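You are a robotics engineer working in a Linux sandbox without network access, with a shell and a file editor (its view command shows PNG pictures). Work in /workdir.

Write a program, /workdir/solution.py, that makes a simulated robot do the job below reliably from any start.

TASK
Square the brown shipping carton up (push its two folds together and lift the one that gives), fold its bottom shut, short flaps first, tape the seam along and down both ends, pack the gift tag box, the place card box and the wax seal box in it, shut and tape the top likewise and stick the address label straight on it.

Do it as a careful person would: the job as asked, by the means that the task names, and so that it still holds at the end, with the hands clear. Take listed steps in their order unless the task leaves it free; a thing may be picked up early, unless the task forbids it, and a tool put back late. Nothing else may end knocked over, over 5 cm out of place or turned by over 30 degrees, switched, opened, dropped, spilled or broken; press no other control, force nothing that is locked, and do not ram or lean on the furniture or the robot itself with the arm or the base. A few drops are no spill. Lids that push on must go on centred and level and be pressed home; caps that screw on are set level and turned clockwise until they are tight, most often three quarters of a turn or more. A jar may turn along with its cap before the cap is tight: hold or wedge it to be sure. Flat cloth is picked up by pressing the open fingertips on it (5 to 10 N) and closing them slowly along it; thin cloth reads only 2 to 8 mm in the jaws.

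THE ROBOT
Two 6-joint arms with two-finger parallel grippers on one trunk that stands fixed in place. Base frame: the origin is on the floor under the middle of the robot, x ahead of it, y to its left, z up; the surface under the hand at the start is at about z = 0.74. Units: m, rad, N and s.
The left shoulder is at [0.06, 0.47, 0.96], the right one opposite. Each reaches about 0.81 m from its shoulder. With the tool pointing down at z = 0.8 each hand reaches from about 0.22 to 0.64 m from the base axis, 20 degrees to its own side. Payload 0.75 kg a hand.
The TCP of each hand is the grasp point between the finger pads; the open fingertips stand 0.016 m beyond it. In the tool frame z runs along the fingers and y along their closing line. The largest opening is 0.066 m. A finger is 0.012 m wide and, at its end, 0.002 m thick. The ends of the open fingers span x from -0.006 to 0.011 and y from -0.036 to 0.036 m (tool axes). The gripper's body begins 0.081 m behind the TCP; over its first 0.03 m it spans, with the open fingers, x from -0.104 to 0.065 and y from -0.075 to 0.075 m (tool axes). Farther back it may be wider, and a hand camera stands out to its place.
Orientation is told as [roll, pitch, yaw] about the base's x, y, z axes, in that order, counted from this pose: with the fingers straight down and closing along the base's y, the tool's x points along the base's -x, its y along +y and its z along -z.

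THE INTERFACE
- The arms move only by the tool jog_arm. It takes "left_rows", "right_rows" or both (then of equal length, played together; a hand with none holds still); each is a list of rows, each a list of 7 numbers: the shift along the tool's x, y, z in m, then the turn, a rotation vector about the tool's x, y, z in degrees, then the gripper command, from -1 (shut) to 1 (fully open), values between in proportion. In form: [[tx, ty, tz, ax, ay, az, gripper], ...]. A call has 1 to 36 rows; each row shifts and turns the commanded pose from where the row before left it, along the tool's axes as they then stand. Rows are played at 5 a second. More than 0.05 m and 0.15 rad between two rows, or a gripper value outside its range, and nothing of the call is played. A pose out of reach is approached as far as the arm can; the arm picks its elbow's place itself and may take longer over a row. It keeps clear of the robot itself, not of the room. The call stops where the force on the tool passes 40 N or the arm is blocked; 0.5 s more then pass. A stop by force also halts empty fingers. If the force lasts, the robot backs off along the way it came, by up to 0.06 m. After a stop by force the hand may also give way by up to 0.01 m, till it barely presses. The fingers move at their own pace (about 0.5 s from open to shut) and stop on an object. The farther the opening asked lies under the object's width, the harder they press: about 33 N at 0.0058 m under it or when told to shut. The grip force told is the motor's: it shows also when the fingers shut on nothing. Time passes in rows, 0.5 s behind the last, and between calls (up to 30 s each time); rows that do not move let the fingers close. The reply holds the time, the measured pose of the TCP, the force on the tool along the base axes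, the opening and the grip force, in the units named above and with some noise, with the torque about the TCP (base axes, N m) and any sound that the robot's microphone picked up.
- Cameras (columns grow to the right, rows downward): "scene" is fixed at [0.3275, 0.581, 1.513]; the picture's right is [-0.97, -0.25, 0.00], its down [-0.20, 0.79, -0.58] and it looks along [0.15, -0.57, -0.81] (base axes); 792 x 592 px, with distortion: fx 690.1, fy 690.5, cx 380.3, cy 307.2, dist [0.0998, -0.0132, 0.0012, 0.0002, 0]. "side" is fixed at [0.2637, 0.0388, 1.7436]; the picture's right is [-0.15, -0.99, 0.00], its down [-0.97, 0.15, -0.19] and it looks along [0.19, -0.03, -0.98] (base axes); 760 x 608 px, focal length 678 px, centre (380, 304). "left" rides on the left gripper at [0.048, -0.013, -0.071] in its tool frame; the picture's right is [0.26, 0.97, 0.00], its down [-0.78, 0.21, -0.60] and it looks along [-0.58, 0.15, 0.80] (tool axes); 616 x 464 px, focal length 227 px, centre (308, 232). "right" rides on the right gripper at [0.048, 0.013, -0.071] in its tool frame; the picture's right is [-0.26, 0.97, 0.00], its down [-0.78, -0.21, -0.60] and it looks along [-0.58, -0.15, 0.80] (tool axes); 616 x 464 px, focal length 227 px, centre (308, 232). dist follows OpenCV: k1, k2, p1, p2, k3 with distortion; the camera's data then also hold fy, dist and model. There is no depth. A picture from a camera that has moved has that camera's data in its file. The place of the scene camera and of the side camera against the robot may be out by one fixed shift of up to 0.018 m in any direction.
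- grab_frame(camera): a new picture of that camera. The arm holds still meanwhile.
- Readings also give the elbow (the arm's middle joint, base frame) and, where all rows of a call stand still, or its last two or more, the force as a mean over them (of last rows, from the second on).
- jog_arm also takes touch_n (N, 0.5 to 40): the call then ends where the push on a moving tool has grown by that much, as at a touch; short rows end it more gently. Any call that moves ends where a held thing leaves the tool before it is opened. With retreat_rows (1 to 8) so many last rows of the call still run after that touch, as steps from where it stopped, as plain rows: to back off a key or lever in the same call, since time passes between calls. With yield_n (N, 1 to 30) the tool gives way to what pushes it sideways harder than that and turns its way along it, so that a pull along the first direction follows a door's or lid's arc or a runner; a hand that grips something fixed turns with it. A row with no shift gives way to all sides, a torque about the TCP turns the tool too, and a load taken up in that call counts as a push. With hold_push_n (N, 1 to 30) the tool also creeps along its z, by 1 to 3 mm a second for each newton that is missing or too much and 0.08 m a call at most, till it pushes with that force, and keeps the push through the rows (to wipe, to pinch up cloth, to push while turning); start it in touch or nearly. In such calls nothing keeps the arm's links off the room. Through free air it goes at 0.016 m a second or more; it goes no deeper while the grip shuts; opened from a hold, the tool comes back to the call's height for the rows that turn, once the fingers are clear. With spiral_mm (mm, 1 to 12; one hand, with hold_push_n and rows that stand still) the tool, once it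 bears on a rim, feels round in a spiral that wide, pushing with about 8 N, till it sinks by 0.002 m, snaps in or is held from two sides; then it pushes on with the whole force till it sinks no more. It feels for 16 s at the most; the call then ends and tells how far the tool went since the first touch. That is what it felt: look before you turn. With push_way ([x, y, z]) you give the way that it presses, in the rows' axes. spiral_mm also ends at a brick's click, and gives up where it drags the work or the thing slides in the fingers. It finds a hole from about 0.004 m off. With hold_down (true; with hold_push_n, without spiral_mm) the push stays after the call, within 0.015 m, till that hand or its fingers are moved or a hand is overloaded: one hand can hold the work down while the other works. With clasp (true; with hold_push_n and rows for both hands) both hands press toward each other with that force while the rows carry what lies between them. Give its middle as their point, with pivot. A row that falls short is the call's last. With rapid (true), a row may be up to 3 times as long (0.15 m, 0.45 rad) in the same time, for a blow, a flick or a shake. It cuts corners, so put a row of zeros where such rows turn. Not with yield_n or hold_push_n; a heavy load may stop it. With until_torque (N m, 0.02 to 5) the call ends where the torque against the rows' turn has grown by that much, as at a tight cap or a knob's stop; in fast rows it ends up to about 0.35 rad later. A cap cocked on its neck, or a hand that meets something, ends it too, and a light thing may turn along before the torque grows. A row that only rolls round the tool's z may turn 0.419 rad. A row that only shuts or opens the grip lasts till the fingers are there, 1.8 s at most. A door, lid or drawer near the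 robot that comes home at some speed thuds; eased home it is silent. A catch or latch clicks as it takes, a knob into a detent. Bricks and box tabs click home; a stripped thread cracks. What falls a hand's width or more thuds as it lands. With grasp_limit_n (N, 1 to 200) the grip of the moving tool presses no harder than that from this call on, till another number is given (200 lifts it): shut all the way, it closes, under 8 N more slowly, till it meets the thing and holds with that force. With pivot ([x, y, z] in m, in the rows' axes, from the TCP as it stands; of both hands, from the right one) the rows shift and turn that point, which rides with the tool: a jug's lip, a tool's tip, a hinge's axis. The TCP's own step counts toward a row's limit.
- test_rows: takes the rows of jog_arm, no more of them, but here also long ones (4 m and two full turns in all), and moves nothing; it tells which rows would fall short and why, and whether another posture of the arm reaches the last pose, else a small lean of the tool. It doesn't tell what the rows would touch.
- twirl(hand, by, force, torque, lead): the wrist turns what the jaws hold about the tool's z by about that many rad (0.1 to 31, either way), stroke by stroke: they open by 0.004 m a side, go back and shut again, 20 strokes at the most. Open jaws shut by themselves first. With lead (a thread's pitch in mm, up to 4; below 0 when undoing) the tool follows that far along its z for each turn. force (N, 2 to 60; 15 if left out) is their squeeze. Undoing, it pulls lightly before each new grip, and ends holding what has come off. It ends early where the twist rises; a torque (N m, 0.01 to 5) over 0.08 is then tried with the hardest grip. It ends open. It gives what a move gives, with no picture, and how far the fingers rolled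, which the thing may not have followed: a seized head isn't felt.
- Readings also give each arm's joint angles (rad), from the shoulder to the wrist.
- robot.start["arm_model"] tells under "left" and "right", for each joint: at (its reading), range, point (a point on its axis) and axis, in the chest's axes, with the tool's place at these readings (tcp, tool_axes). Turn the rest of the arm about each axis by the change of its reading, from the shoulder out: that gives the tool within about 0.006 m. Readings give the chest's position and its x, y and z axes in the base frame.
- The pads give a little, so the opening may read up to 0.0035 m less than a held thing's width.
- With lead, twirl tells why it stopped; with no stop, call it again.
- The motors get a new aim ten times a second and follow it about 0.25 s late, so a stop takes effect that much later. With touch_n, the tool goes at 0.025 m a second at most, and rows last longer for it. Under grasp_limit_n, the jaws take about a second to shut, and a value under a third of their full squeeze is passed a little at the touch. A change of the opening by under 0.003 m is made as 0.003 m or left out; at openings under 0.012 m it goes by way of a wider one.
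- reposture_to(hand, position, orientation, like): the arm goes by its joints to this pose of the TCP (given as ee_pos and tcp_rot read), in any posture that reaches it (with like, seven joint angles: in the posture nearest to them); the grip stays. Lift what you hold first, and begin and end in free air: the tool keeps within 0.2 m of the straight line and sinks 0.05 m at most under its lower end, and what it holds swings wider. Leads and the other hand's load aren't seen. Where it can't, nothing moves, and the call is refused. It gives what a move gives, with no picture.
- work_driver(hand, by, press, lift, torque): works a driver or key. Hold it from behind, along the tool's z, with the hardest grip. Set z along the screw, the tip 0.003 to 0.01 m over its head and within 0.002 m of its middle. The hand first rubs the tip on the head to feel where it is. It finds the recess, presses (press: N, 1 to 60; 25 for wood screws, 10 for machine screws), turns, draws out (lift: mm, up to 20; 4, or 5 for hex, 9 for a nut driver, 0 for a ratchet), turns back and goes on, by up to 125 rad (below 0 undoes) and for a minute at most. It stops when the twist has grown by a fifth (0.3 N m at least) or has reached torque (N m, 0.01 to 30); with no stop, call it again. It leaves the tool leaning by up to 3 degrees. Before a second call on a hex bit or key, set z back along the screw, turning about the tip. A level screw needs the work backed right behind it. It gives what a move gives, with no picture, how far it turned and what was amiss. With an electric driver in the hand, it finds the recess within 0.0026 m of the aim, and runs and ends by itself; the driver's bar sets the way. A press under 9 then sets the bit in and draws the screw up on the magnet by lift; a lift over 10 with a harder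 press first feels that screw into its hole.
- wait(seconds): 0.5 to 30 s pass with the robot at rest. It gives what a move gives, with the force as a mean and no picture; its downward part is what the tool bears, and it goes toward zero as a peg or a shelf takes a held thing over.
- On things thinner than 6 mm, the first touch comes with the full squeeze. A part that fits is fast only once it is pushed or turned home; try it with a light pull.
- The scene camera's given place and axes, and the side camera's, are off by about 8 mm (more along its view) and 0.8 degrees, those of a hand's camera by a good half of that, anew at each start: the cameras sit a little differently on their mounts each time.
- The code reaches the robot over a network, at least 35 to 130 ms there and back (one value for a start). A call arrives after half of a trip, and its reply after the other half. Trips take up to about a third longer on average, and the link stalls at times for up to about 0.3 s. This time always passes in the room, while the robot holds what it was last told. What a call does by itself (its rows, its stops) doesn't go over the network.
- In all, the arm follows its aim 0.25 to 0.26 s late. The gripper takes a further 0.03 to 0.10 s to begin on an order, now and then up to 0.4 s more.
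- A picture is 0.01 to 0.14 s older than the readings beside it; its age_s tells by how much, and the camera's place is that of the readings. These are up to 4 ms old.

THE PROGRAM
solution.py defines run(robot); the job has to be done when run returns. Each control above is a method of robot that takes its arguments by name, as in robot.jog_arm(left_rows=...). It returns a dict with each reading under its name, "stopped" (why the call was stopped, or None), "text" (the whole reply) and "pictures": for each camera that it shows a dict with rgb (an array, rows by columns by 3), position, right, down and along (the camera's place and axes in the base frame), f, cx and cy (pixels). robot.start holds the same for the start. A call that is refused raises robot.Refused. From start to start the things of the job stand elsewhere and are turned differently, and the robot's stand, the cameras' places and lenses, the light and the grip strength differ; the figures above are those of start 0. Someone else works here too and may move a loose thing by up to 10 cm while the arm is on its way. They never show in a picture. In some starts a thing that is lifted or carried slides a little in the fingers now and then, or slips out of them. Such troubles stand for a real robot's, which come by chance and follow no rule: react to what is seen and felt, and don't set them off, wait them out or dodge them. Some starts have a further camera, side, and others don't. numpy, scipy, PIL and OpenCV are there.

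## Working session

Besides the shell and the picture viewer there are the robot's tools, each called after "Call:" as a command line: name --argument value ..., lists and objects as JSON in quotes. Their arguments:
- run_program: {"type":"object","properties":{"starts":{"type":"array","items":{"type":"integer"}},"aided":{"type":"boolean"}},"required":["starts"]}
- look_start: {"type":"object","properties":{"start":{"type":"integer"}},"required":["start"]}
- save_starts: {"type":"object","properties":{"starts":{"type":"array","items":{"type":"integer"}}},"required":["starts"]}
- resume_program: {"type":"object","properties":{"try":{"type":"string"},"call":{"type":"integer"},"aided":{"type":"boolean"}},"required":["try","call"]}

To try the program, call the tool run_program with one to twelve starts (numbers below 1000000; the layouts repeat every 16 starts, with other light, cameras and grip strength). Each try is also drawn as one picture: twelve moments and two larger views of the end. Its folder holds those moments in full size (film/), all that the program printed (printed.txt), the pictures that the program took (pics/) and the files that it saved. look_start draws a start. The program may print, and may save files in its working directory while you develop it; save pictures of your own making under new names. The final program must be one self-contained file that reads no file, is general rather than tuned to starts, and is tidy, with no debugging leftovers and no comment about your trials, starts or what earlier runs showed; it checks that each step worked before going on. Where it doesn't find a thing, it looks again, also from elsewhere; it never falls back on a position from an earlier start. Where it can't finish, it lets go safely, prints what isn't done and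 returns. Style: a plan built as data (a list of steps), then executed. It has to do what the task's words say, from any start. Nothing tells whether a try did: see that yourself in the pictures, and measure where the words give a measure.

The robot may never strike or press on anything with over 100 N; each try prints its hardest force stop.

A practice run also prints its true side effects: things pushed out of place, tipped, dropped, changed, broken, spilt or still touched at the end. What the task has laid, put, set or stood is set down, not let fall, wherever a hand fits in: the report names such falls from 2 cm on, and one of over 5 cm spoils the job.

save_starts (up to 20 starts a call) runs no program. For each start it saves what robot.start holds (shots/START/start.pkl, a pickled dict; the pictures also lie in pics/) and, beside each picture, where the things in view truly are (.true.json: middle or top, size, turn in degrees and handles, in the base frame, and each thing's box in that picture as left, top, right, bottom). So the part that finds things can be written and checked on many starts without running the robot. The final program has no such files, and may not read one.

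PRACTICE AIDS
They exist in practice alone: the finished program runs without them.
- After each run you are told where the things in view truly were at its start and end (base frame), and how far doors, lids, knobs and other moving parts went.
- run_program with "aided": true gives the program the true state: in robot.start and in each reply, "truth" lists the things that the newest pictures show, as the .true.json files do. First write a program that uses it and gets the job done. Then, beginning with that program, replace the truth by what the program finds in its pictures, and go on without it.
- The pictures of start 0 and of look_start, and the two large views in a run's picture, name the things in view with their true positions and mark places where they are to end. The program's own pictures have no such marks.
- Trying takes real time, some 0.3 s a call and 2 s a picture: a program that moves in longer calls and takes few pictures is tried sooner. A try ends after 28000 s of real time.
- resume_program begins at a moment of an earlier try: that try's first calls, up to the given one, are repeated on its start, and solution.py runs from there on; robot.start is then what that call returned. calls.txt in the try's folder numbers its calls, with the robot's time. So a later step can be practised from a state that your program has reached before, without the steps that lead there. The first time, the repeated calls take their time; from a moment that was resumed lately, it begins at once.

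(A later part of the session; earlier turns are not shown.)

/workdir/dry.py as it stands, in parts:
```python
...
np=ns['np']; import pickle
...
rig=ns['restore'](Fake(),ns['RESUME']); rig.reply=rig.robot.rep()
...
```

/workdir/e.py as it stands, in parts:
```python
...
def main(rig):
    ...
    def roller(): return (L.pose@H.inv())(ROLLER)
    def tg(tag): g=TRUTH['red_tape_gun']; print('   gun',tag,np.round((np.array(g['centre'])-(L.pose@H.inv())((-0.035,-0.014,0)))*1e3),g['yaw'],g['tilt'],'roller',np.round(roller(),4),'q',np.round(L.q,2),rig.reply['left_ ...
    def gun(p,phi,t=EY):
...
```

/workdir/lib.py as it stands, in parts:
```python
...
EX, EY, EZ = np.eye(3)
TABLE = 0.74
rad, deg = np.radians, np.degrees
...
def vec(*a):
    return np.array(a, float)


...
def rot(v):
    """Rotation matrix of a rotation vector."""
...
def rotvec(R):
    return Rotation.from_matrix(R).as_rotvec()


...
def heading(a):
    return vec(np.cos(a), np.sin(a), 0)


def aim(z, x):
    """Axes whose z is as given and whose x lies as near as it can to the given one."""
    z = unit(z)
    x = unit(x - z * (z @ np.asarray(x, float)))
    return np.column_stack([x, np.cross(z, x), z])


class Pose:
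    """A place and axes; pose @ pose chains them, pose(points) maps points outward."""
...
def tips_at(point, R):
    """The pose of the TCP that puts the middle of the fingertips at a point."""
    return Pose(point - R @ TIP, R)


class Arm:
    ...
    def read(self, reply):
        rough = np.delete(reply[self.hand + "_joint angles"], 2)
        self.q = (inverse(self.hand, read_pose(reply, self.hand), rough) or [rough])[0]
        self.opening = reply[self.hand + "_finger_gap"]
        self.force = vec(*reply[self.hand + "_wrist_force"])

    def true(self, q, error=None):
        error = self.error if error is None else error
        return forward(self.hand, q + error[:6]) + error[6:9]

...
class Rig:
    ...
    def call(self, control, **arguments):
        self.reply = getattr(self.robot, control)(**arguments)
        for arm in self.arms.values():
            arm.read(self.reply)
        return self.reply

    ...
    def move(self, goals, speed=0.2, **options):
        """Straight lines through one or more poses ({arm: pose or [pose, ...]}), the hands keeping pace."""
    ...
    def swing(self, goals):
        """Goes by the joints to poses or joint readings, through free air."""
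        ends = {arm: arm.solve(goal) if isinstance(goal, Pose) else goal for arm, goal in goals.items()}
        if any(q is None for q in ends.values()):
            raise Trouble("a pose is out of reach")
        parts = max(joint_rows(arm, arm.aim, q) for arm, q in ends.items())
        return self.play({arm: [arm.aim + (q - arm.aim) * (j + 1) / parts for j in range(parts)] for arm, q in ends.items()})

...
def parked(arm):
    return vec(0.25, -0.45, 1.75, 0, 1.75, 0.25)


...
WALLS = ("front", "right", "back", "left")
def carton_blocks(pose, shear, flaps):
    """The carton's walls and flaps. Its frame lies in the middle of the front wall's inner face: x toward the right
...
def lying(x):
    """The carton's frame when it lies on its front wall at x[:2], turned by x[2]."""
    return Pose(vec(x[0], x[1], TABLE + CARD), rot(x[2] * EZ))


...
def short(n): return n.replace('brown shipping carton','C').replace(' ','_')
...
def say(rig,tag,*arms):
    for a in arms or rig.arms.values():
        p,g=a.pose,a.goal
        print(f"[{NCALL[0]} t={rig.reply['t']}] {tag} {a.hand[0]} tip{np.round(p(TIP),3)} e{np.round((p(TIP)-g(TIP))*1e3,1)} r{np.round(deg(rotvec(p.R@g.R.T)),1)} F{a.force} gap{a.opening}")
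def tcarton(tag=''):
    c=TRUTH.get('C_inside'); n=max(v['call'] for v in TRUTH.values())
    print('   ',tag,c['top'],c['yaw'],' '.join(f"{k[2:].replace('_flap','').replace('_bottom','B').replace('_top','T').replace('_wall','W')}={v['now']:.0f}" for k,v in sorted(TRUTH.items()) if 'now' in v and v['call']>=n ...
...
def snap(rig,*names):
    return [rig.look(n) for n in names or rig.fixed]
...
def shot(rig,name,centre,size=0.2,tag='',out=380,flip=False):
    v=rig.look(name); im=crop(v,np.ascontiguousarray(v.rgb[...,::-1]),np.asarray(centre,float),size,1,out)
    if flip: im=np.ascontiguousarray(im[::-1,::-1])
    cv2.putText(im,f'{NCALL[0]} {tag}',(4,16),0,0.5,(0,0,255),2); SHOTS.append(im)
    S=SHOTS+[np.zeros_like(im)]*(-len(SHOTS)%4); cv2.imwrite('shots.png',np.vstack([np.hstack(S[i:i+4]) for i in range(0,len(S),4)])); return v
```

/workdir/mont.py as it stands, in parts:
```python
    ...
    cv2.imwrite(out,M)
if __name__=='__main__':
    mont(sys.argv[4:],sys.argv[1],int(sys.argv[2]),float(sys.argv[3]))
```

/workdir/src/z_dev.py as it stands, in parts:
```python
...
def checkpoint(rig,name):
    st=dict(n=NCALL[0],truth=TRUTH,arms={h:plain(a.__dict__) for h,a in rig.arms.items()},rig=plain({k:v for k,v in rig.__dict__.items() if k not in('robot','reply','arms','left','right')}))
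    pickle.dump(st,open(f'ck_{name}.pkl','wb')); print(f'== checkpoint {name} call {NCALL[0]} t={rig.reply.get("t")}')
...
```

View /workdir/v/a.png

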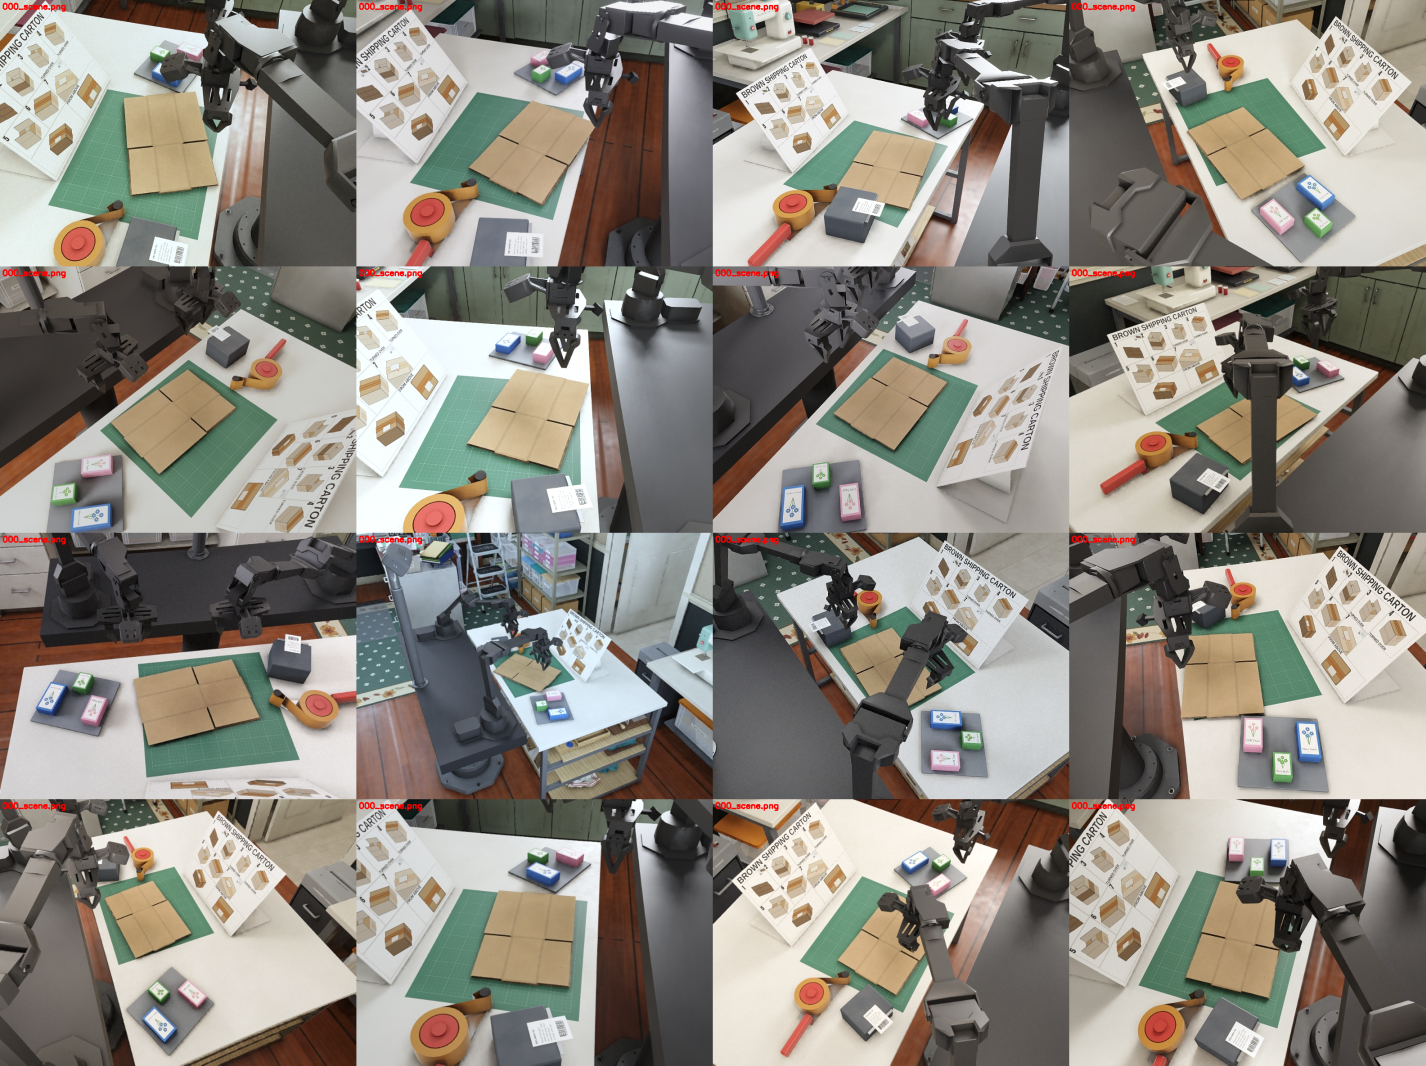

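```bash
cd /workdir && cat > t.py <<'EOF'
import cv2,numpy as np
a=cv2.imread('shots/11/pics/000_scene.png')[20:350,470:792]; b=cv2.imread('shots/15/pics/000_scene.png')[30:360,0:322]
im=np.hstack([cv2.resize(x,None,fx=2.4,fy=2.4,interpolation=cv2.INTER_LANCZOS4) for x in (a,b)]); cv2.imwrite('v/a.png',im)
EOF
python3 t.py
```

```text
(no output)
```

View /workdir/v/a.png

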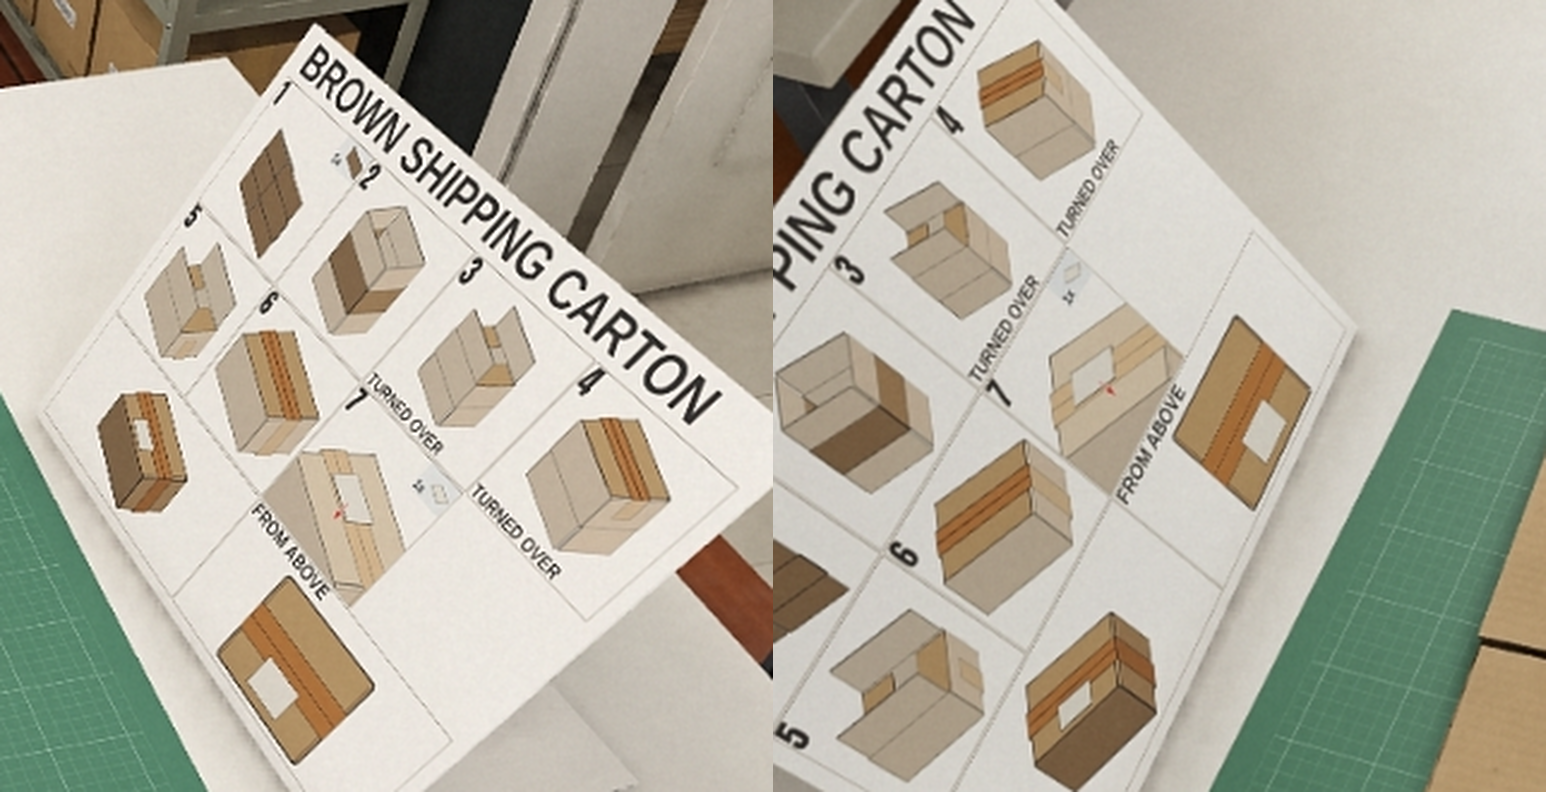

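```bash
cd /workdir
cat > t.py <<'EOF'
from lib import *
import json
def things(s):
    T={}
    for cam in ('scene','side','left','right'):
        for t in json.load(open(f'shots/{s}/pics/000_{cam}.true.json'))['things']: T[short(t['name'])]=t
    return T
if __name__=='__main__':
  print(things(15)['red_tape_gun'],things(15)['label_feeder'],things(15)['order_board'],sep='\n')
  ims=[]
  for s in range(16):
    T=things(s); im=np.full((260,390,3),255,np.uint8)
    def px(p): return np.int32(np.c_[195-p[:,1]*300,260-(p[:,0]-0.1)*300]*16)
    def rect(c,size,yaw,col):
        P=np.array([[1,1],[1,-1],[-1,-1],[-1,1]])*np.array(size[:2])/2@rot(rad(yaw)*EZ)[:2,:2].T+c[:2]; cv2.polylines(im,[px(P)],True,col,1,cv2.LINE_AA,4)
    for x in (0.3,0.4,0.5,0.6): cv2.polylines(im,[px(np.array([[x,-.6],[x,.6]]))],False,(225,225,225),1,8,4)
    for y in (-.4,-.2,0,.2,.4): cv2.polylines(im,[px(np.array([[.1,y],[.9,y]]))],False,(225,225,225),1,8,4)
    for k,t in T.items():
        if k.startswith('C') or 'size' not in t: continue
        rect(np.array(t['centre']),t['size'],t['yaw'],(0,0,255) if 'gun' in k else (0,0,0))
    c=T['C']; u=heading(rad(c['yaw'])); rect(np.array(c['centre'])+0.075*u,(0.36,0.243),c['yaw'],(0,120,200))
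    cv2.putText(im,str(s),(5,20),0,0.6,(0,0,0),2); cv2.rectangle(im,(0,0),(389,259),(0,0,0)); ims.append(im)
  cv2.imwrite('v/a.png',np.vstack([np.hstack(ims[i:i+4]) for i in range(0,16,4)]))
EOF
python3 t.py; cp t.py truthlib.py
```

```text
Traceback (most recent call last):
  File "/workdir/t.py", line 9, in <module>
    print(things(15)['red_tape_gun'],things(15)['label_feeder'],things(15)['order_board'],sep='\n')
                                                                ~~~~~~~~~~^^^^^^^^^^^^^^^
KeyError: 'order_board'
```

View /workdir/v/a.png

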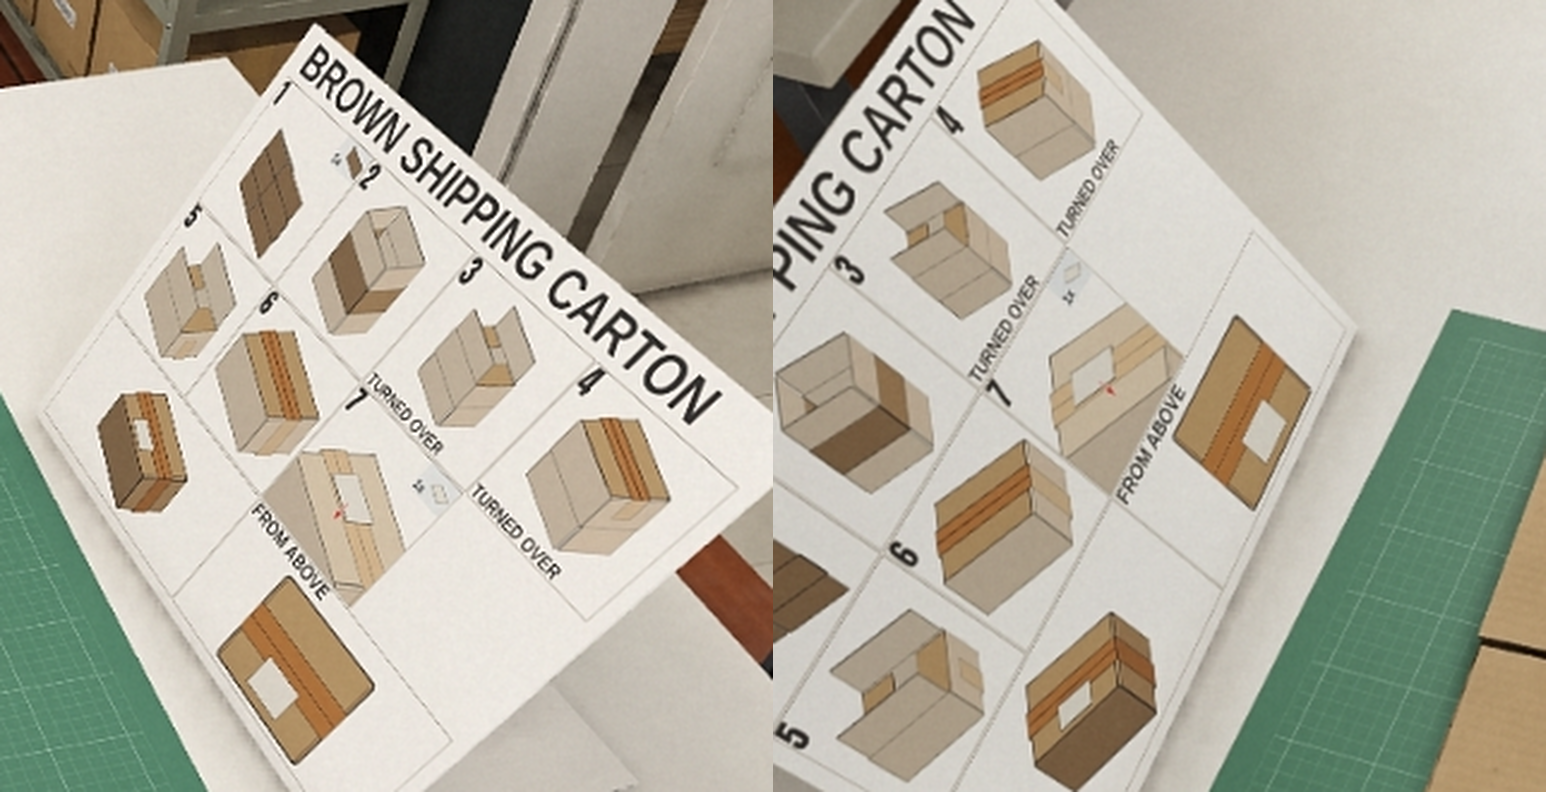

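```bash
cd /workdir && sed -i "s/  print(things(15).*/  print({k:(v.get('centre'),v.get('size'),v.get('yaw')) for k,v in things(15).items() if k[0]!='C'})/" t.py && python3 t.py; cp t.py truthlib.py
```

```text
{'gift_tag_box': ([0.605, -0.354, 0.764], [0.05, 0.085, 0.032], -165.0), 'place_card_box': ([0.462, -0.381, 0.763], [0.054, 0.1, 0.03], -165.0), 'wax_seal_box': ([0.513, -0.29, 0.766], [0.045, 0.06, 0.036], -165.0), 'address_label': ([0.383, 0.266, 0.815], [0.05, 0.076, 0.0], -103.0), 'label_feeder': ([0.427, 0.256, 0.777], [0.12, 0.118, 0.075], -103.0), 'red_tape_gun': ([0.58, 0.33, 0.769], [0.307, 0.125, 0.058], -90.0)}Traceback (most recent call last):
  File "/workdir/t.py", line 21, in <module>
    c=T['C']; u=heading(rad(c['yaw'])); rect(np.array(c['centre'])+0.075*u,(0.36,0.243),c['yaw'],(0,120,200))
      ~^^^^^
KeyError: 'C'
```

```bash
cd /workdir && python3 - <<'EOF'
s=open('t.py').read()
s=s.replace("c=T['C']; u=heading(rad(c['yaw'])); rect(np.array(c['centre'])+0.075*u,","c=T['C_inside']; u=heading(rad(c['yaw'])); rect(np.array(c['top'])+0.0395*np.cross(EZ,u)+0.075*u,")
open('t.py','w').write(s)
EOF
python3 t.py >/dev/null; cp t.py truthlib.py
```

```text
(no output)
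```

View /workdir/v/a.png

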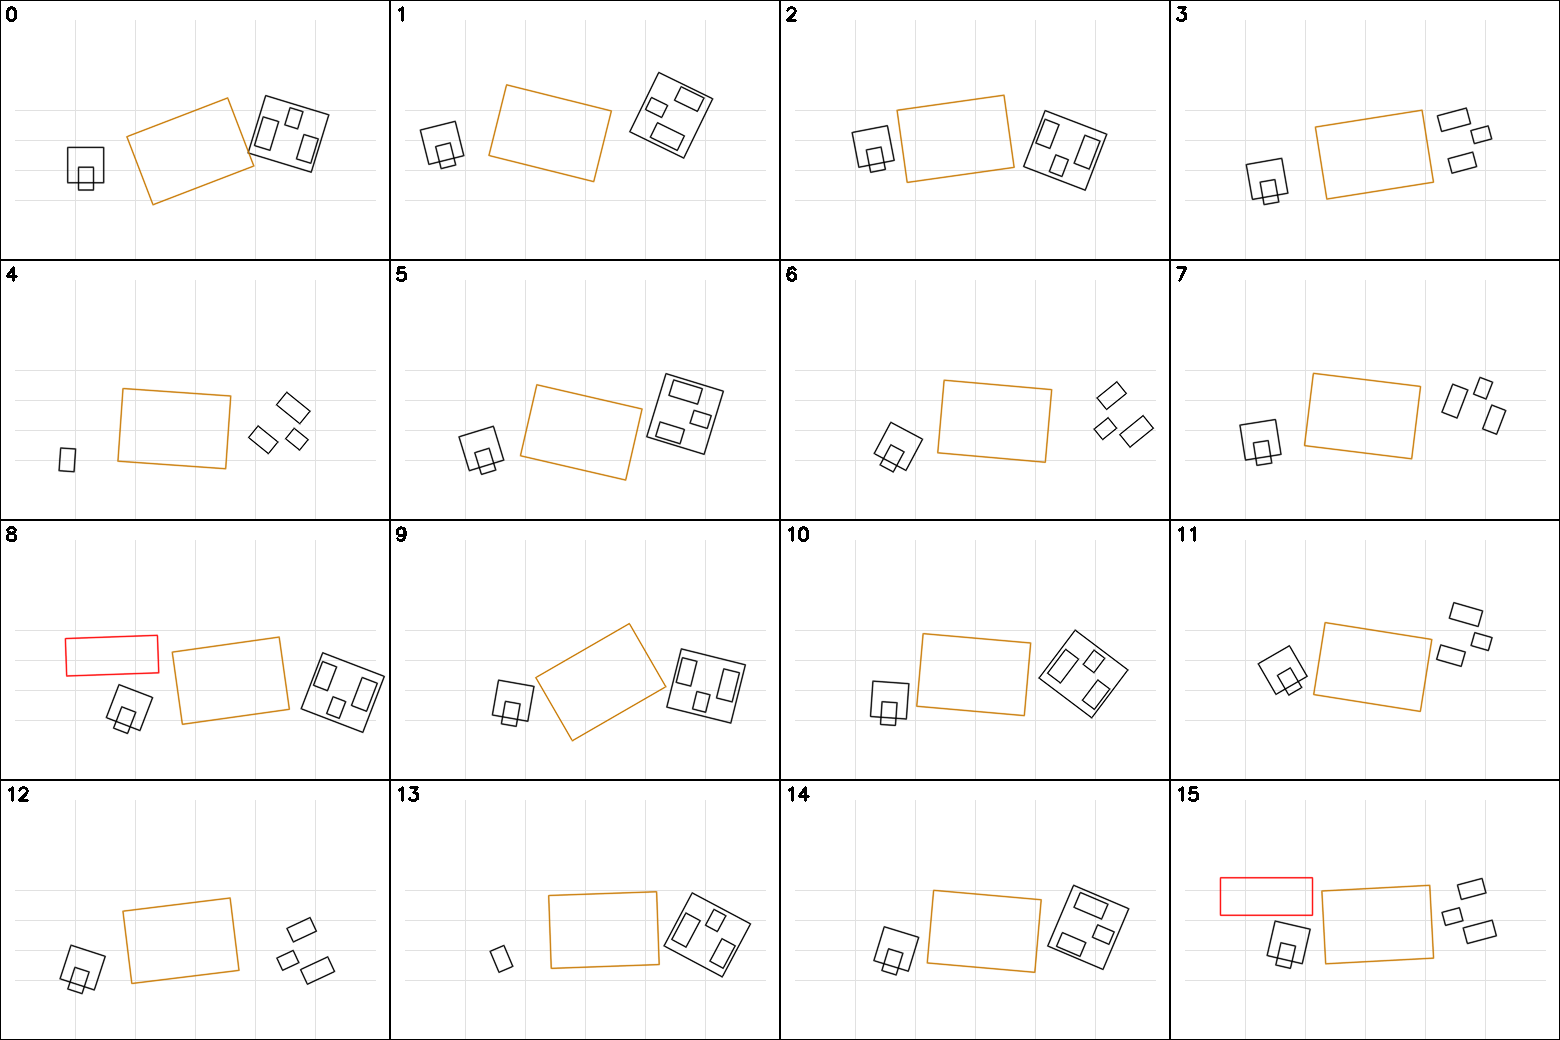

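```bash
cd /workdir && cat > e.py <<'EOF'
RESUME='/workdir/runs/022_start15/ck_sq.pkl'
def tilt(d,t): return d*np.sin(rad(t))-EZ*np.cos(rad(t))
def main(rig):
    L,R=rig.left,rig.right
    C=lying(rig.flat); u,v=C.R[:,0],C.R[:,1]; o=vec(*C.p[:2],TABLE)
    def RR(t): return aim(tilt(-u,t),u)
    def arc2(t,r=0.135): return o+0.105*u+0.0035*EZ+r*(np.cos(rad(t))*u+np.sin(rad(t))*EZ)+0.004*(np.sin(rad(t))*u-np.cos(rad(t))*EZ)-0.03*v
    R.push=-2*u
    rig.move({R:[tips_at(arc2(t),RR(60)) for t in (70,80,90)]},0.08); say(rig,'90'); snap(rig,'side'); tcarton()
    g=L.goal; d=0.07*u
    L.push=-15*EZ+1.5*v; rig.move({L:g+0.001*u},0.05); say(rig,'press',L)
    for k,F in ((0.2,4),(0.4,7),(0.7,8),(1,8)):
        L.push=-15*EZ+1.5*v+F*u
        rig.move({L:g+k*d,R:tips_at(arc2(90)+k*d,RR(60))},0.04); say(rig,f'drag{k}'); tcarton()
    shot(rig,'scene',o,0.5); shot(rig,'side',o,0.5); tcarton()
EOF
./mk e.py && python3 dry.py
```

```text
dry ok, t= 7.000000000000001
```

Call:
resume_program --try "022_start15" --call 47 --aided true

```text
start 15: the program ran to its end; ended at 59 s after 9 calls; force stops 0; side effects: order right bottom is still touched; order front bottom is still touched; picture: runs/030_start15/film.png
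truly, at the start (base frame, m): brown shipping carton middle [0.482, 0.034, 0.742], turned -87.0 degrees; gift tag box middle [0.605, -0.354, 0.764], turned -165.0 degrees; brown shipping carton inside top [0.443, 0.032, 0.818], turned -87.0 degrees; place card box middle [0.462, -0.381, 0.763], turned -165.0 degrees; wax seal box middle [0.513, -0.29, 0.766], turned -165.0 degrees; address label middle [0.383, 0.266, 0.815], turned -103.0 degrees; brown shipping carton left bottom flap middle [0.401, 0.06, 0.748], turned to 0.0 degrees (shut 90.0, open 0.0); brown shipping carton front bottom flap middle [0.399, 0.029, 0.742], turned to 0.0 degrees (shut 90.0, open 0.0); brown shipping carton left wall middle [0.481, 0.064, 0.748], turned to 2.0 degrees (shut 90.0, open 0.0); label feeder middle [0.427, 0.256, 0.777], turned -103.0 degrees; brown shipping carton back bottom flap middle [0.406, -0.12, 0.751], turned to 0.0 degrees (shut 90.0, open 0.0); brown shipping carton left top flap middle [0.561, 0.068, 0.748], turned to 0.0 degrees (shut 90.0, open 0.0); brown shipping carton front top flap middle [0.566, 0.038, 0.742], turned to 0.0 degrees (shut 90.0, open 0.0); brown shipping carton back wall middle [0.49, -0.116, 0.751], turned to 178.0 degrees (shut 90.0, open 0.0); brown shipping carton back top flap middle [0.574, -0.112, 0.751], turned to 0.0 degrees (shut 90.0, open 0.0); red tape gun middle [0.58, 0.33, 0.769], turned -90.0 degrees
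truly, at the end (base frame, m): brown shipping carton middle [0.495, -0.012, 0.742], turned -83.0 degrees; gift tag box middle [0.605, -0.354, 0.764], turned -165.0 degrees; brown shipping carton inside top [0.456, -0.017, 0.819], turned -83.0 degrees; place card box middle [0.462, -0.381, 0.763], turned -165.0 degrees; wax seal box middle [0.513, -0.29, 0.766], turned -165.0 degrees; address label middle [0.383, 0.266, 0.815], turned -103.0 degrees; brown shipping carton front bottom flap middle [0.412, -0.023, 0.742], turned to -0.0 degrees (shut 90.0, open 0.0); brown shipping carton right bottom flap middle [0.431, -0.136, 0.818], turned to 0.0 degrees (shut 90.0, open 0.0); brown shipping carton right wall middle [0.51, -0.126, 0.818], turned to 84.4 degrees (shut 90.0, open 0.0); brown shipping carton back bottom flap middle [0.414, -0.037, 0.895], turned to 0.0 degrees (shut 90.0, open 0.0); brown shipping carton back wall middle [0.497, -0.027, 0.895], turned to 95.6 degrees (shut 90.0, open 0.0); brown shipping carton right top flap middle [0.589, -0.115, 0.818], turned to -0.0 degrees (shut 90.0, open 0.0); brown shipping carton left bottom flap middle [0.403, 0.076, 0.819], turned to 0.0 degrees (shut 90.0, open 0.0); brown shipping carton back top flap middle [0.58, -0.016, 0.895], turned to 0.0 degrees (shut 90.0, open 0.0); brown shipping carton left wall middle [0.483, 0.086, 0.819], turned to 84.4 degrees (shut 90.0, open 0.0); brown shipping carton front top flap middle [0.579, -0.002, 0.742], turned to 0.0 degrees (shut 90.0, open 0.0)
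truly, parts that move: brown shipping carton left bottom flap turns from 90 (shut) to 0 (open) degrees: 0 at the start, 0 to 0 on the way, 0 at the end; brown shipping carton front bottom flap turns from 90 (shut) to 0 (open) degrees: 0 at the start, 0 to 0 on the way, -0 at the end; brown shipping carton left wall turns from 90 (shut) to 0 (open) degrees: 2 at the start, 2 to 91.1 on the way, 84.4 at the end; brown shipping carton back bottom flap turns from 90 (shut) to 0 (open) degrees: 0 at the start, 0 to 0 on the way, 0 at the end; brown shipping carton left top flap turns from 90 (shut) to 0 (open) degrees: 0 at the start, 0 to 0 on the way, 0 at the end; brown shipping carton front top flap turns from 90 (shut) to 0 (open) degrees: 0 at the start, 0 to 0 on the way, 0 at the end; brown shipping carton back wall turns from 90 (shut) to 0 (open) degrees: 178 at the start, 88.9 to 178 on the way, 95.6 at the end; brown shipping carton back top flap turns from 90 (shut) to 0 (open) degrees: 0 at the start, 0 to 0 on the way, 0 at the end
```

```bash
cd /workdir && ./last
```

```text
## runs/030_start15
[48 t=53.4] 90 l tip[0.378 0.003 0.745] e[ 3.6 -0.4 -0.1] r[-0.5 -0.3  0.3] F[-2.2  1.8  9.8] gap0.0
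[48 t=53.4] 90 r tip[ 0.462 -0.076  0.878] e[-0.6  0.4 -0.5] r[0.  0.2 0.2] F[-6.7 -6.7  3.2] gap0.0
     [0.45, 0.034, 0.818] -88.0 backB=0 backT=0 backW=89 frontB=-0 frontT=0 leftB=0 leftW=91 rightB=-0 rightT=-0 rightW=91
[50 t=54.4] press l tip[0.378 0.003 0.745] e[ 3.5  0.7 -0.1] r[-0.2 -0.2  0.3] F[-2.4  4.6 15.2] gap0.0
[51 t=55.5] drag0.2 l tip[ 0.381 -0.004  0.744] e[ 5.8  7.3 -0.5] r[ 0.4 -0.2  1.2] F[-5.4 15.2 18.9] gap0.0
[51 t=55.5] drag0.2 r tip[ 0.462 -0.088  0.877] e[-1.8  2.1 -1.9] r[-0.2  0.   0.5] F[ 9.6  4.8 -5.8] gap0.0
     [0.453, 0.029, 0.819] -87.0 backB=0 backT=0 backW=92 frontB=-0 frontT=0 leftB=0 leftW=88 rightB=-0 rightT=-0 rightW=88
[52 t=56.5] drag0.4 l tip[ 0.384 -0.018  0.745] e[ 7.7  6.5 -0.1] r[ 0.  -0.4  1.4] F[-3.2 17.  16.2] gap0.0
[52 t=56.5] drag0.4 r tip[ 0.462 -0.103  0.876] e[-2.   1.5 -2.2] r[-0.3  0.1  0.3] F[ 9.4  4.4 -5.4] gap0.0
     [0.455, 0.017, 0.819] -86.0 backB=0 backT=0 backW=93 frontB=-0 frontT=0 leftB=0 leftW=87 rightB=-0 rightT=-0 rightW=87
[53 t=57.7] drag0.7 l tip[ 0.385 -0.041  0.745] e[ 7.4  5.2 -0.2] r[-0.2 -0.3  1.1] F[-2.6 17.5 16.3] gap0.0
[53 t=57.7] drag0.7 r tip[ 0.463 -0.123  0.876] e[-2.3  2.1 -2.6] r[-0.3 -0.1  0.3] F[ 9.5  2.9 -5.1] gap0.0
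     [0.456, 0.0, 0.819] -84.0 backB=0 backT=0 backW=94 frontB=-0 frontT=0 leftB=0 leftW=86 rightB=-0 rightT=-0 rightW=86
[54 t=58.9] drag1 l tip[ 0.385 -0.062  0.745] e[ 6.5  5.2 -0.1] r[ 0.1 -0.2  1. ] F[-3.  18.4 15.2] gap0.0
[54 t=58.9] drag1 r tip[ 0.465 -0.144  0.877] e[-1.7  2.3 -1. ] r[-0.1 -0.1  0.4] F[ 8.3  2.7 -5.9] gap0.0
     [0.456, -0.017, 0.819] -83.0 backB=0 backT=0 backW=96 frontB=-0 frontT=0 leftB=0 leftW=84 rightB=-0 rightT=-0 rightW=84
     [0.456, -0.017, 0.819] -83.0 backB=0 backT=0 backW=96 frontB=-0 frontT=0 leftB=0 leftW=84 rightB=0 rightT=-0 rightW=84
```

```bash
cd /workdir
cat >> src/z_dev.py <<'EOF'
def truth_pose(x0,shear=None):
    """carton pose (front wall frame), shear and flaps from the newest truth"""
    n=max(v['call'] for v in TRUTH.values()); T={k:v for k,v in TRUTH.items() if v['call']>=n-1 and k.startswith('C')}
    fl=np.zeros((2,4)); sh=rad(90)
    for e,E in enumerate(('bottom','top')):
        for k,W in enumerate(WALLS):
            if f'C_{W}_{E}_flap' in TRUTH: fl[e,k]=rad(TRUTH[f'C_{W}_{E}_flap']['now'])
    for W,f in (('left',lambda a:a),('right',lambda a:a),('back',lambda a:180-a)):
        if f'C_{W}_wall' in T: sh=rad(f(T[f'C_{W}_wall']['now']))
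    idx={}
    for k,W in enumerate(WALLS): idx['C' if k==0 else f'C_{W}_wall']=3*k; idx[f'C_{W}_bottom_flap']=3*k+1; idx[f'C_{W}_top_flap']=3*k+2
    def P(x): return Pose(x0.p+x[:3],rot(x[3:])@x0.R)
    def res(x):
        B=carton_blocks(P(x),sh,fl); return np.concatenate([B[i][0].p-np.array(T[k]['centre']) for k,i in idx.items() if k in T]+[P(x)((0,-0.0395,0.0745))-np.array(T['C_inside']['top']),1e-4*x])
    r=least_squares(res,np.zeros(6)); return P(r.x),sh,fl
EOF
cat > e.py <<'EOF'
RESUME='/workdir/runs/022_start15/ck_sq.pkl'
def tilt(d,t): return d*np.sin(rad(t))-EZ*np.cos(rad(t))
def main(rig):
    L,R=rig.left,rig.right
    C=lying(rig.flat); u,v=C.R[:,0],C.R[:,1]; o=vec(*C.p[:2],TABLE)
    off=vec(0.4825,0.034,0)-C.p*vec(1,1,0); print('truth-world',off)
    def RR(t): return aim(tilt(-u,t),u)
    def arc2(t,r=0.135): return o+0.105*u+0.0035*EZ+r*(np.cos(rad(t))*u+np.sin(rad(t))*EZ)+0.004*(np.sin(rad(t))*u-np.cos(rad(t))*EZ)-0.005*v
    R.push=-2*u
    rig.move({R:[tips_at(arc2(t),RR(60)) for t in (70,80,90)]},0.08)
    g=L.goal; d=0.08*u
    L.push=-15*EZ+4*u; rig.move({L:g+0.001*u},0.05)
    L.push=-15*EZ+8*u
    rig.move({L:g+d,R:tips_at(arc2(90)+0.8*d,RR(60))},0.04); say(rig,'drag'); snap(rig,'side'); tcarton()
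    L.push=-12*EZ; g=L.pose
    rig.move({L:g,R:[tips_at(arc2(t)+0.78*d,RR(60)) for t in range(100,136,7)]},0.08); rig.call('wait',seconds=8); say(rig,'bent'); snap(rig,'side'); tcarton()
    R.push=0*u
    rig.move({R:[tips_at(arc2(t)+0.78*d,RR(60)) for t in (120,105,90,75,65)]},0.1)
    L.push=0*EZ; rig.move({L:[g+0.005*EZ,g+(0.03*EZ-0.04*v)],R:R.goal+(0.05*u+0.03*EZ)},0.1)
    rig.move({L:L.goal+(0.12*EZ-0.02*v)})
    rig.swing({L:parked(L),R:parked(R)})
    shot(rig,'scene',o,0.5); shot(rig,'side',o,0.5); tcarton()
    P,sh,fl=truth_pose(C); rig.C=P+-off; rig.off=off; rig.shear=sh; print(rig.C.p,deg(rotvec(rig.C.R)),deg(sh))
    checkpoint(rig,'squared')
EOF
./mk e.py && python3 dry.py
```

```text
         ~~~~~~~~~~^^^^^
  File "solution.py", line 849, in main
    rig.move({L:g+d,R:tips_at(arc2(90)+0.8*d,RR(60))},0.04); say(rig,'drag'); snap(rig,'side'); tcarton()
    ~~~~~~~~^^^^^^^^^^^^^^^^^^^^^^^^^^^^^^^^^^^^^^^^^^^^^^^
  File "solution.py", line 481, in move
    return self.follow(paths, **options)
           ~~~~~~~~~~~^^^^^^^^^^^^^^^^^^
  File "solution.py", line 461, in follow
    raise Trouble(f"the {arm.hand} hand can't reach {np.round(pose.p, 3)}")
Trouble: the left hand can't reach [ 0.368 -0.073  0.757]
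```

Call:
resume_program --try "022_start15" --call 47 --aided true

```text
start 15: the program ran to its end; ended at 55 s after 2 calls; force stops 0; side effects: order right is still touched; order front bottom is still touched; picture: runs/031_start15/film.png
truly, at the start (base frame, m): brown shipping carton middle [0.482, 0.034, 0.742], turned -87.0 degrees; gift tag box middle [0.605, -0.354, 0.764], turned -165.0 degrees; brown shipping carton inside top [0.443, 0.032, 0.818], turned -87.0 degrees; place card box middle [0.462, -0.381, 0.763], turned -165.0 degrees; wax seal box middle [0.513, -0.29, 0.766], turned -165.0 degrees; address label middle [0.383, 0.266, 0.815], turned -103.0 degrees; brown shipping carton left bottom flap middle [0.401, 0.06, 0.748], turned to 0.0 degrees (shut 90.0, open 0.0); brown shipping carton front bottom flap middle [0.399, 0.029, 0.742], turned to 0.0 degrees (shut 90.0, open 0.0); brown shipping carton left wall middle [0.481, 0.064, 0.748], turned to 2.0 degrees (shut 90.0, open 0.0); label feeder middle [0.427, 0.256, 0.777], turned -103.0 degrees; brown shipping carton back bottom flap middle [0.406, -0.12, 0.751], turned to 0.0 degrees (shut 90.0, open 0.0); brown shipping carton left top flap middle [0.561, 0.068, 0.748], turned to 0.0 degrees (shut 90.0, open 0.0); brown shipping carton front top flap middle [0.566, 0.038, 0.742], turned to 0.0 degrees (shut 90.0, open 0.0); brown shipping carton back wall middle [0.49, -0.116, 0.751], turned to 178.0 degrees (shut 90.0, open 0.0); brown shipping carton back top flap middle [0.574, -0.112, 0.751], turned to 0.0 degrees (shut 90.0, open 0.0); red tape gun middle [0.58, 0.33, 0.769], turned -90.0 degrees
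truly, at the end (base frame, m): brown shipping carton middle [0.49, 0.035, 0.742], turned -88.0 degrees; gift tag box middle [0.605, -0.354, 0.764], turned -165.0 degrees; brown shipping carton inside top [0.45, 0.034, 0.819], turned -88.0 degrees; place card box middle [0.462, -0.381, 0.763], turned -165.0 degrees; wax seal box middle [0.513, -0.29, 0.766], turned -165.0 degrees; address label middle [0.383, 0.266, 0.815], turned -103.0 degrees; brown shipping carton front bottom flap middle [0.406, 0.032, 0.742], turned to -0.0 degrees (shut 90.0, open 0.0); brown shipping carton right wall middle [0.494, -0.07, 0.819], turned to 91.0 degrees (shut 90.0, open 0.0); brown shipping carton right bottom flap middle [0.414, -0.073, 0.819], turned to -0.0 degrees (shut 90.0, open 0.0); brown shipping carton right top flap middle [0.574, -0.067, 0.819], turned to -0.0 degrees (shut 90.0, open 0.0); brown shipping carton back wall middle [0.49, 0.038, 0.895], turned to 89.0 degrees (shut 90.0, open 0.0); brown shipping carton back bottom flap middle [0.406, 0.035, 0.895], turned to 0.0 degrees (shut 90.0, open 0.0); brown shipping carton back top flap middle [0.574, 0.041, 0.895], turned to 0.0 degrees (shut 90.0, open 0.0); brown shipping carton left bottom flap middle [0.406, 0.14, 0.819], turned to 0.0 degrees (shut 90.0, open 0.0); brown shipping carton left wall middle [0.486, 0.143, 0.819], turned to 91.0 degrees (shut 90.0, open 0.0); brown shipping carton front top flap middle [0.574, 0.038, 0.742], turned to 0.0 degrees (shut 90.0, open 0.0)
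truly, parts that move: brown shipping carton left bottom flap turns from 90 (shut) to 0 (open) degrees: 0 at the start, 0 to 0 on the way, 0 at the end; brown shipping carton front bottom flap turns from 90 (shut) to 0 (open) degrees: 0 at the start, 0 to 0 on the way, -0 at the end; brown shipping carton left wall turns from 90 (shut) to 0 (open) degrees: 2 at the start, 2 to 91 on the way, 91 at the end; brown shipping carton back bottom flap turns from 90 (shut) to 0 (open) degrees: 0 at the start, 0 to 0 on the way, 0 at the end; brown shipping carton left top flap turns from 90 (shut) to 0 (open) degrees: 0 at the start, 0 to 0 on the way, 0 at the end; brown shipping carton front top flap turns from 90 (shut) to 0 (open) degrees: 0 at the start, 0 to 0 on the way, 0 at the end; brown shipping carton back wall turns from 90 (shut) to 0 (open) degrees: 178 at the start, 89 to 178 on the way, 89 at the end; brown shipping carton back top flap turns from 90 (shut) to 0 (open) degrees: 0 at the start, 0 to 0 on the way, 0 at the end
```

```bash
cd /workdir && ./last
```

```text
## runs/031_start15
truth-world [-0.0049  0.0001  0.    ]
Traceback (most recent call last):
  File "solution.py", line 795, in run
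    try: main(rig)
         ~~~~^^^^^
  File "solution.py", line 849, in main
    rig.move({L:g+d,R:tips_at(arc2(90)+0.8*d,RR(60))},0.04); say(rig,'drag'); snap(rig,'side'); tcarton()
    ~~~~~~~~^^^^^^^^^^^^^^^^^^^^^^^^^^^^^^^^^^^^^^^^^^^^^^^
  File "solution.py", line 481, in move
    return self.follow(paths, **options)
           ~~~~~~~~~~~^^^^^^^^^^^^^^^^^^
  File "solution.py", line 461, in follow
    raise Trouble(f"the {arm.hand} hand can't reach {np.round(pose.p, 3)}")
<run_path>.Trouble: the left hand can't reach [ 0.368 -0.073  0.757]
```

```bash
cd /workdir && sed -i 's/d=0.08\*u/d=0.068*u/; s/rig.move({L:L.goal+(0.12\*EZ-0.02\*v)})/rig.move({L:L.goal+(0.12*EZ-0.02*v-0.05*u)})/' e.py && ./mk e.py && python3 dry.py
```

```text
dry ok, t= 26.4
```

Call:
resume_program --try "022_start15" --call 47 --aided true

```text
start 15: the program ran to its end; ended at 80 s after 13 calls; force stops 0; side effects: none; picture: runs/032_start15/film.png
truly, at the start (base frame, m): brown shipping carton middle [0.482, 0.034, 0.742], turned -87.0 degrees; gift tag box middle [0.605, -0.354, 0.764], turned -165.0 degrees; brown shipping carton inside top [0.443, 0.032, 0.818], turned -87.0 degrees; place card box middle [0.462, -0.381, 0.763], turned -165.0 degrees; wax seal box middle [0.513, -0.29, 0.766], turned -165.0 degrees; address label middle [0.383, 0.266, 0.815], turned -103.0 degrees; brown shipping carton left bottom flap middle [0.401, 0.06, 0.748], turned to 0.0 degrees (shut 90.0, open 0.0); brown shipping carton front bottom flap middle [0.399, 0.029, 0.742], turned to 0.0 degrees (shut 90.0, open 0.0); brown shipping carton left wall middle [0.481, 0.064, 0.748], turned to 2.0 degrees (shut 90.0, open 0.0); label feeder middle [0.427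, 0.256, 0.777], turned -103.0 degrees; brown shipping carton back bottom flap middle [0.406, -0.12, 0.751], turned to 0.0 degrees (shut 90.0, open 0.0); brown shipping carton left top flap middle [0.561, 0.068, 0.748], turned to 0.0 degrees (shut 90.0, open 0.0); brown shipping carton front top flap middle [0.566, 0.038, 0.742], turned to 0.0 degrees (shut 90.0, open 0.0); brown shipping carton back wall middle [0.49, -0.116, 0.751], turned to 178.0 degrees (shut 90.0, open 0.0); brown shipping carton back top flap middle [0.574, -0.112, 0.751], turned to 0.0 degrees (shut 90.0, open 0.0); red tape gun middle [0.58, 0.33, 0.769], turned -90.0 degrees
truly, at the end (base frame, m): brown shipping carton middle [0.484, 0.07, 0.742], turned -85.0 degrees; gift tag box middle [0.605, -0.354, 0.764], turned -165.0 degrees; brown shipping carton inside top [0.445, 0.066, 0.818], turned -85.0 degrees; place card box middle [0.462, -0.381, 0.763], turned -165.0 degrees; wax seal box middle [0.513, -0.29, 0.766], turned -165.0 degrees; address label middle [0.383, 0.266, 0.815], turned -103.0 degrees; label feeder middle [0.427, 0.256, 0.777], turned -103.0 degrees
truly, parts that move: brown shipping carton left bottom flap turns from 90 (shut) to 0 (open) degrees: 0 at the start, 0 to 0 on the way, 0 at the end; brown shipping carton front bottom flap turns from 90 (shut) to 0 (open) degrees: 0 at the start, 0 to 0 on the way, 0 at the end; brown shipping carton left wall turns from 90 (shut) to 0 (open) degrees: 2 at the start, 2 to 91.2 on the way, 34.9 at the end; brown shipping carton back bottom flap turns from 90 (shut) to 0 (open) degrees: 0 at the start, 0 to 0 on the way, 0 at the end; brown shipping carton left top flap turns from 90 (shut) to 0 (open) degrees: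 0 at the start, 0 to 0 on the way, 0 at the end; brown shipping carton front top flap turns from 90 (shut) to 0 (open) degrees: 0 at the start, 0 to 0 on the way, 0 at the end; brown shipping carton back wall turns from 90 (shut) to 0 (open) degrees: 178 at the start, 88.8 to 178 on the way, 145.1 at the end; brown shipping carton back top flap turns from 90 (shut) to 0 (open) degrees: 0 at the start, 0 to 0 on the way, 0 at the end
```

```bash
cd /workdir && ./last
```

```text
## runs/032_start15
truth-world [-0.0049  0.0001  0.    ]
[50 t=56.8] drag l tip[ 0.376 -0.058  0.742] e[-2.   6.8 -3.2] r[0.9 0.2 1.3] F[-9.  28.2 21.8] gap0.0
[50 t=56.8] drag r tip[ 0.486 -0.124  0.877] e[-4.9  5.1 -1.2] r[ 0.  -0.1  0.7] F[ 9.3  4.8 -4.8] gap0.0
     [0.445, 0.066, 0.818] -85.0 backB=0 backT=0 backW=145 frontB=0 frontT=0 leftB=0 leftW=35 rightB=-0 rightT=0 rightW=35
[53 t=68.8] bent l tip[ 0.376 -0.058  0.742] e[-0.1 -0.5 -0. ] r[-0.3 -0.   0.2] F[ 0.3  2.9 12.2] gap0.0
[53 t=68.8] bent r tip[ 0.483 -0.026  0.844] e[-3.1  5.7  2.2] r[-0.   0.1  0.5] F[-4.7 -2.3  2.1] gap0.0
     [0.445, 0.066, 0.818] -85.0 backB=0 backT=0 backW=145 frontB=0 frontT=0 leftB=0 leftW=35 rightB=-0 rightT=0 rightW=35
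     [0.445, 0.066, 0.818] -85.0 
[0.489  0.0699 0.7436] [  0.8134   1.0634 -86.4839] 90.0
== checkpoint squared call 60 t=79.6
```

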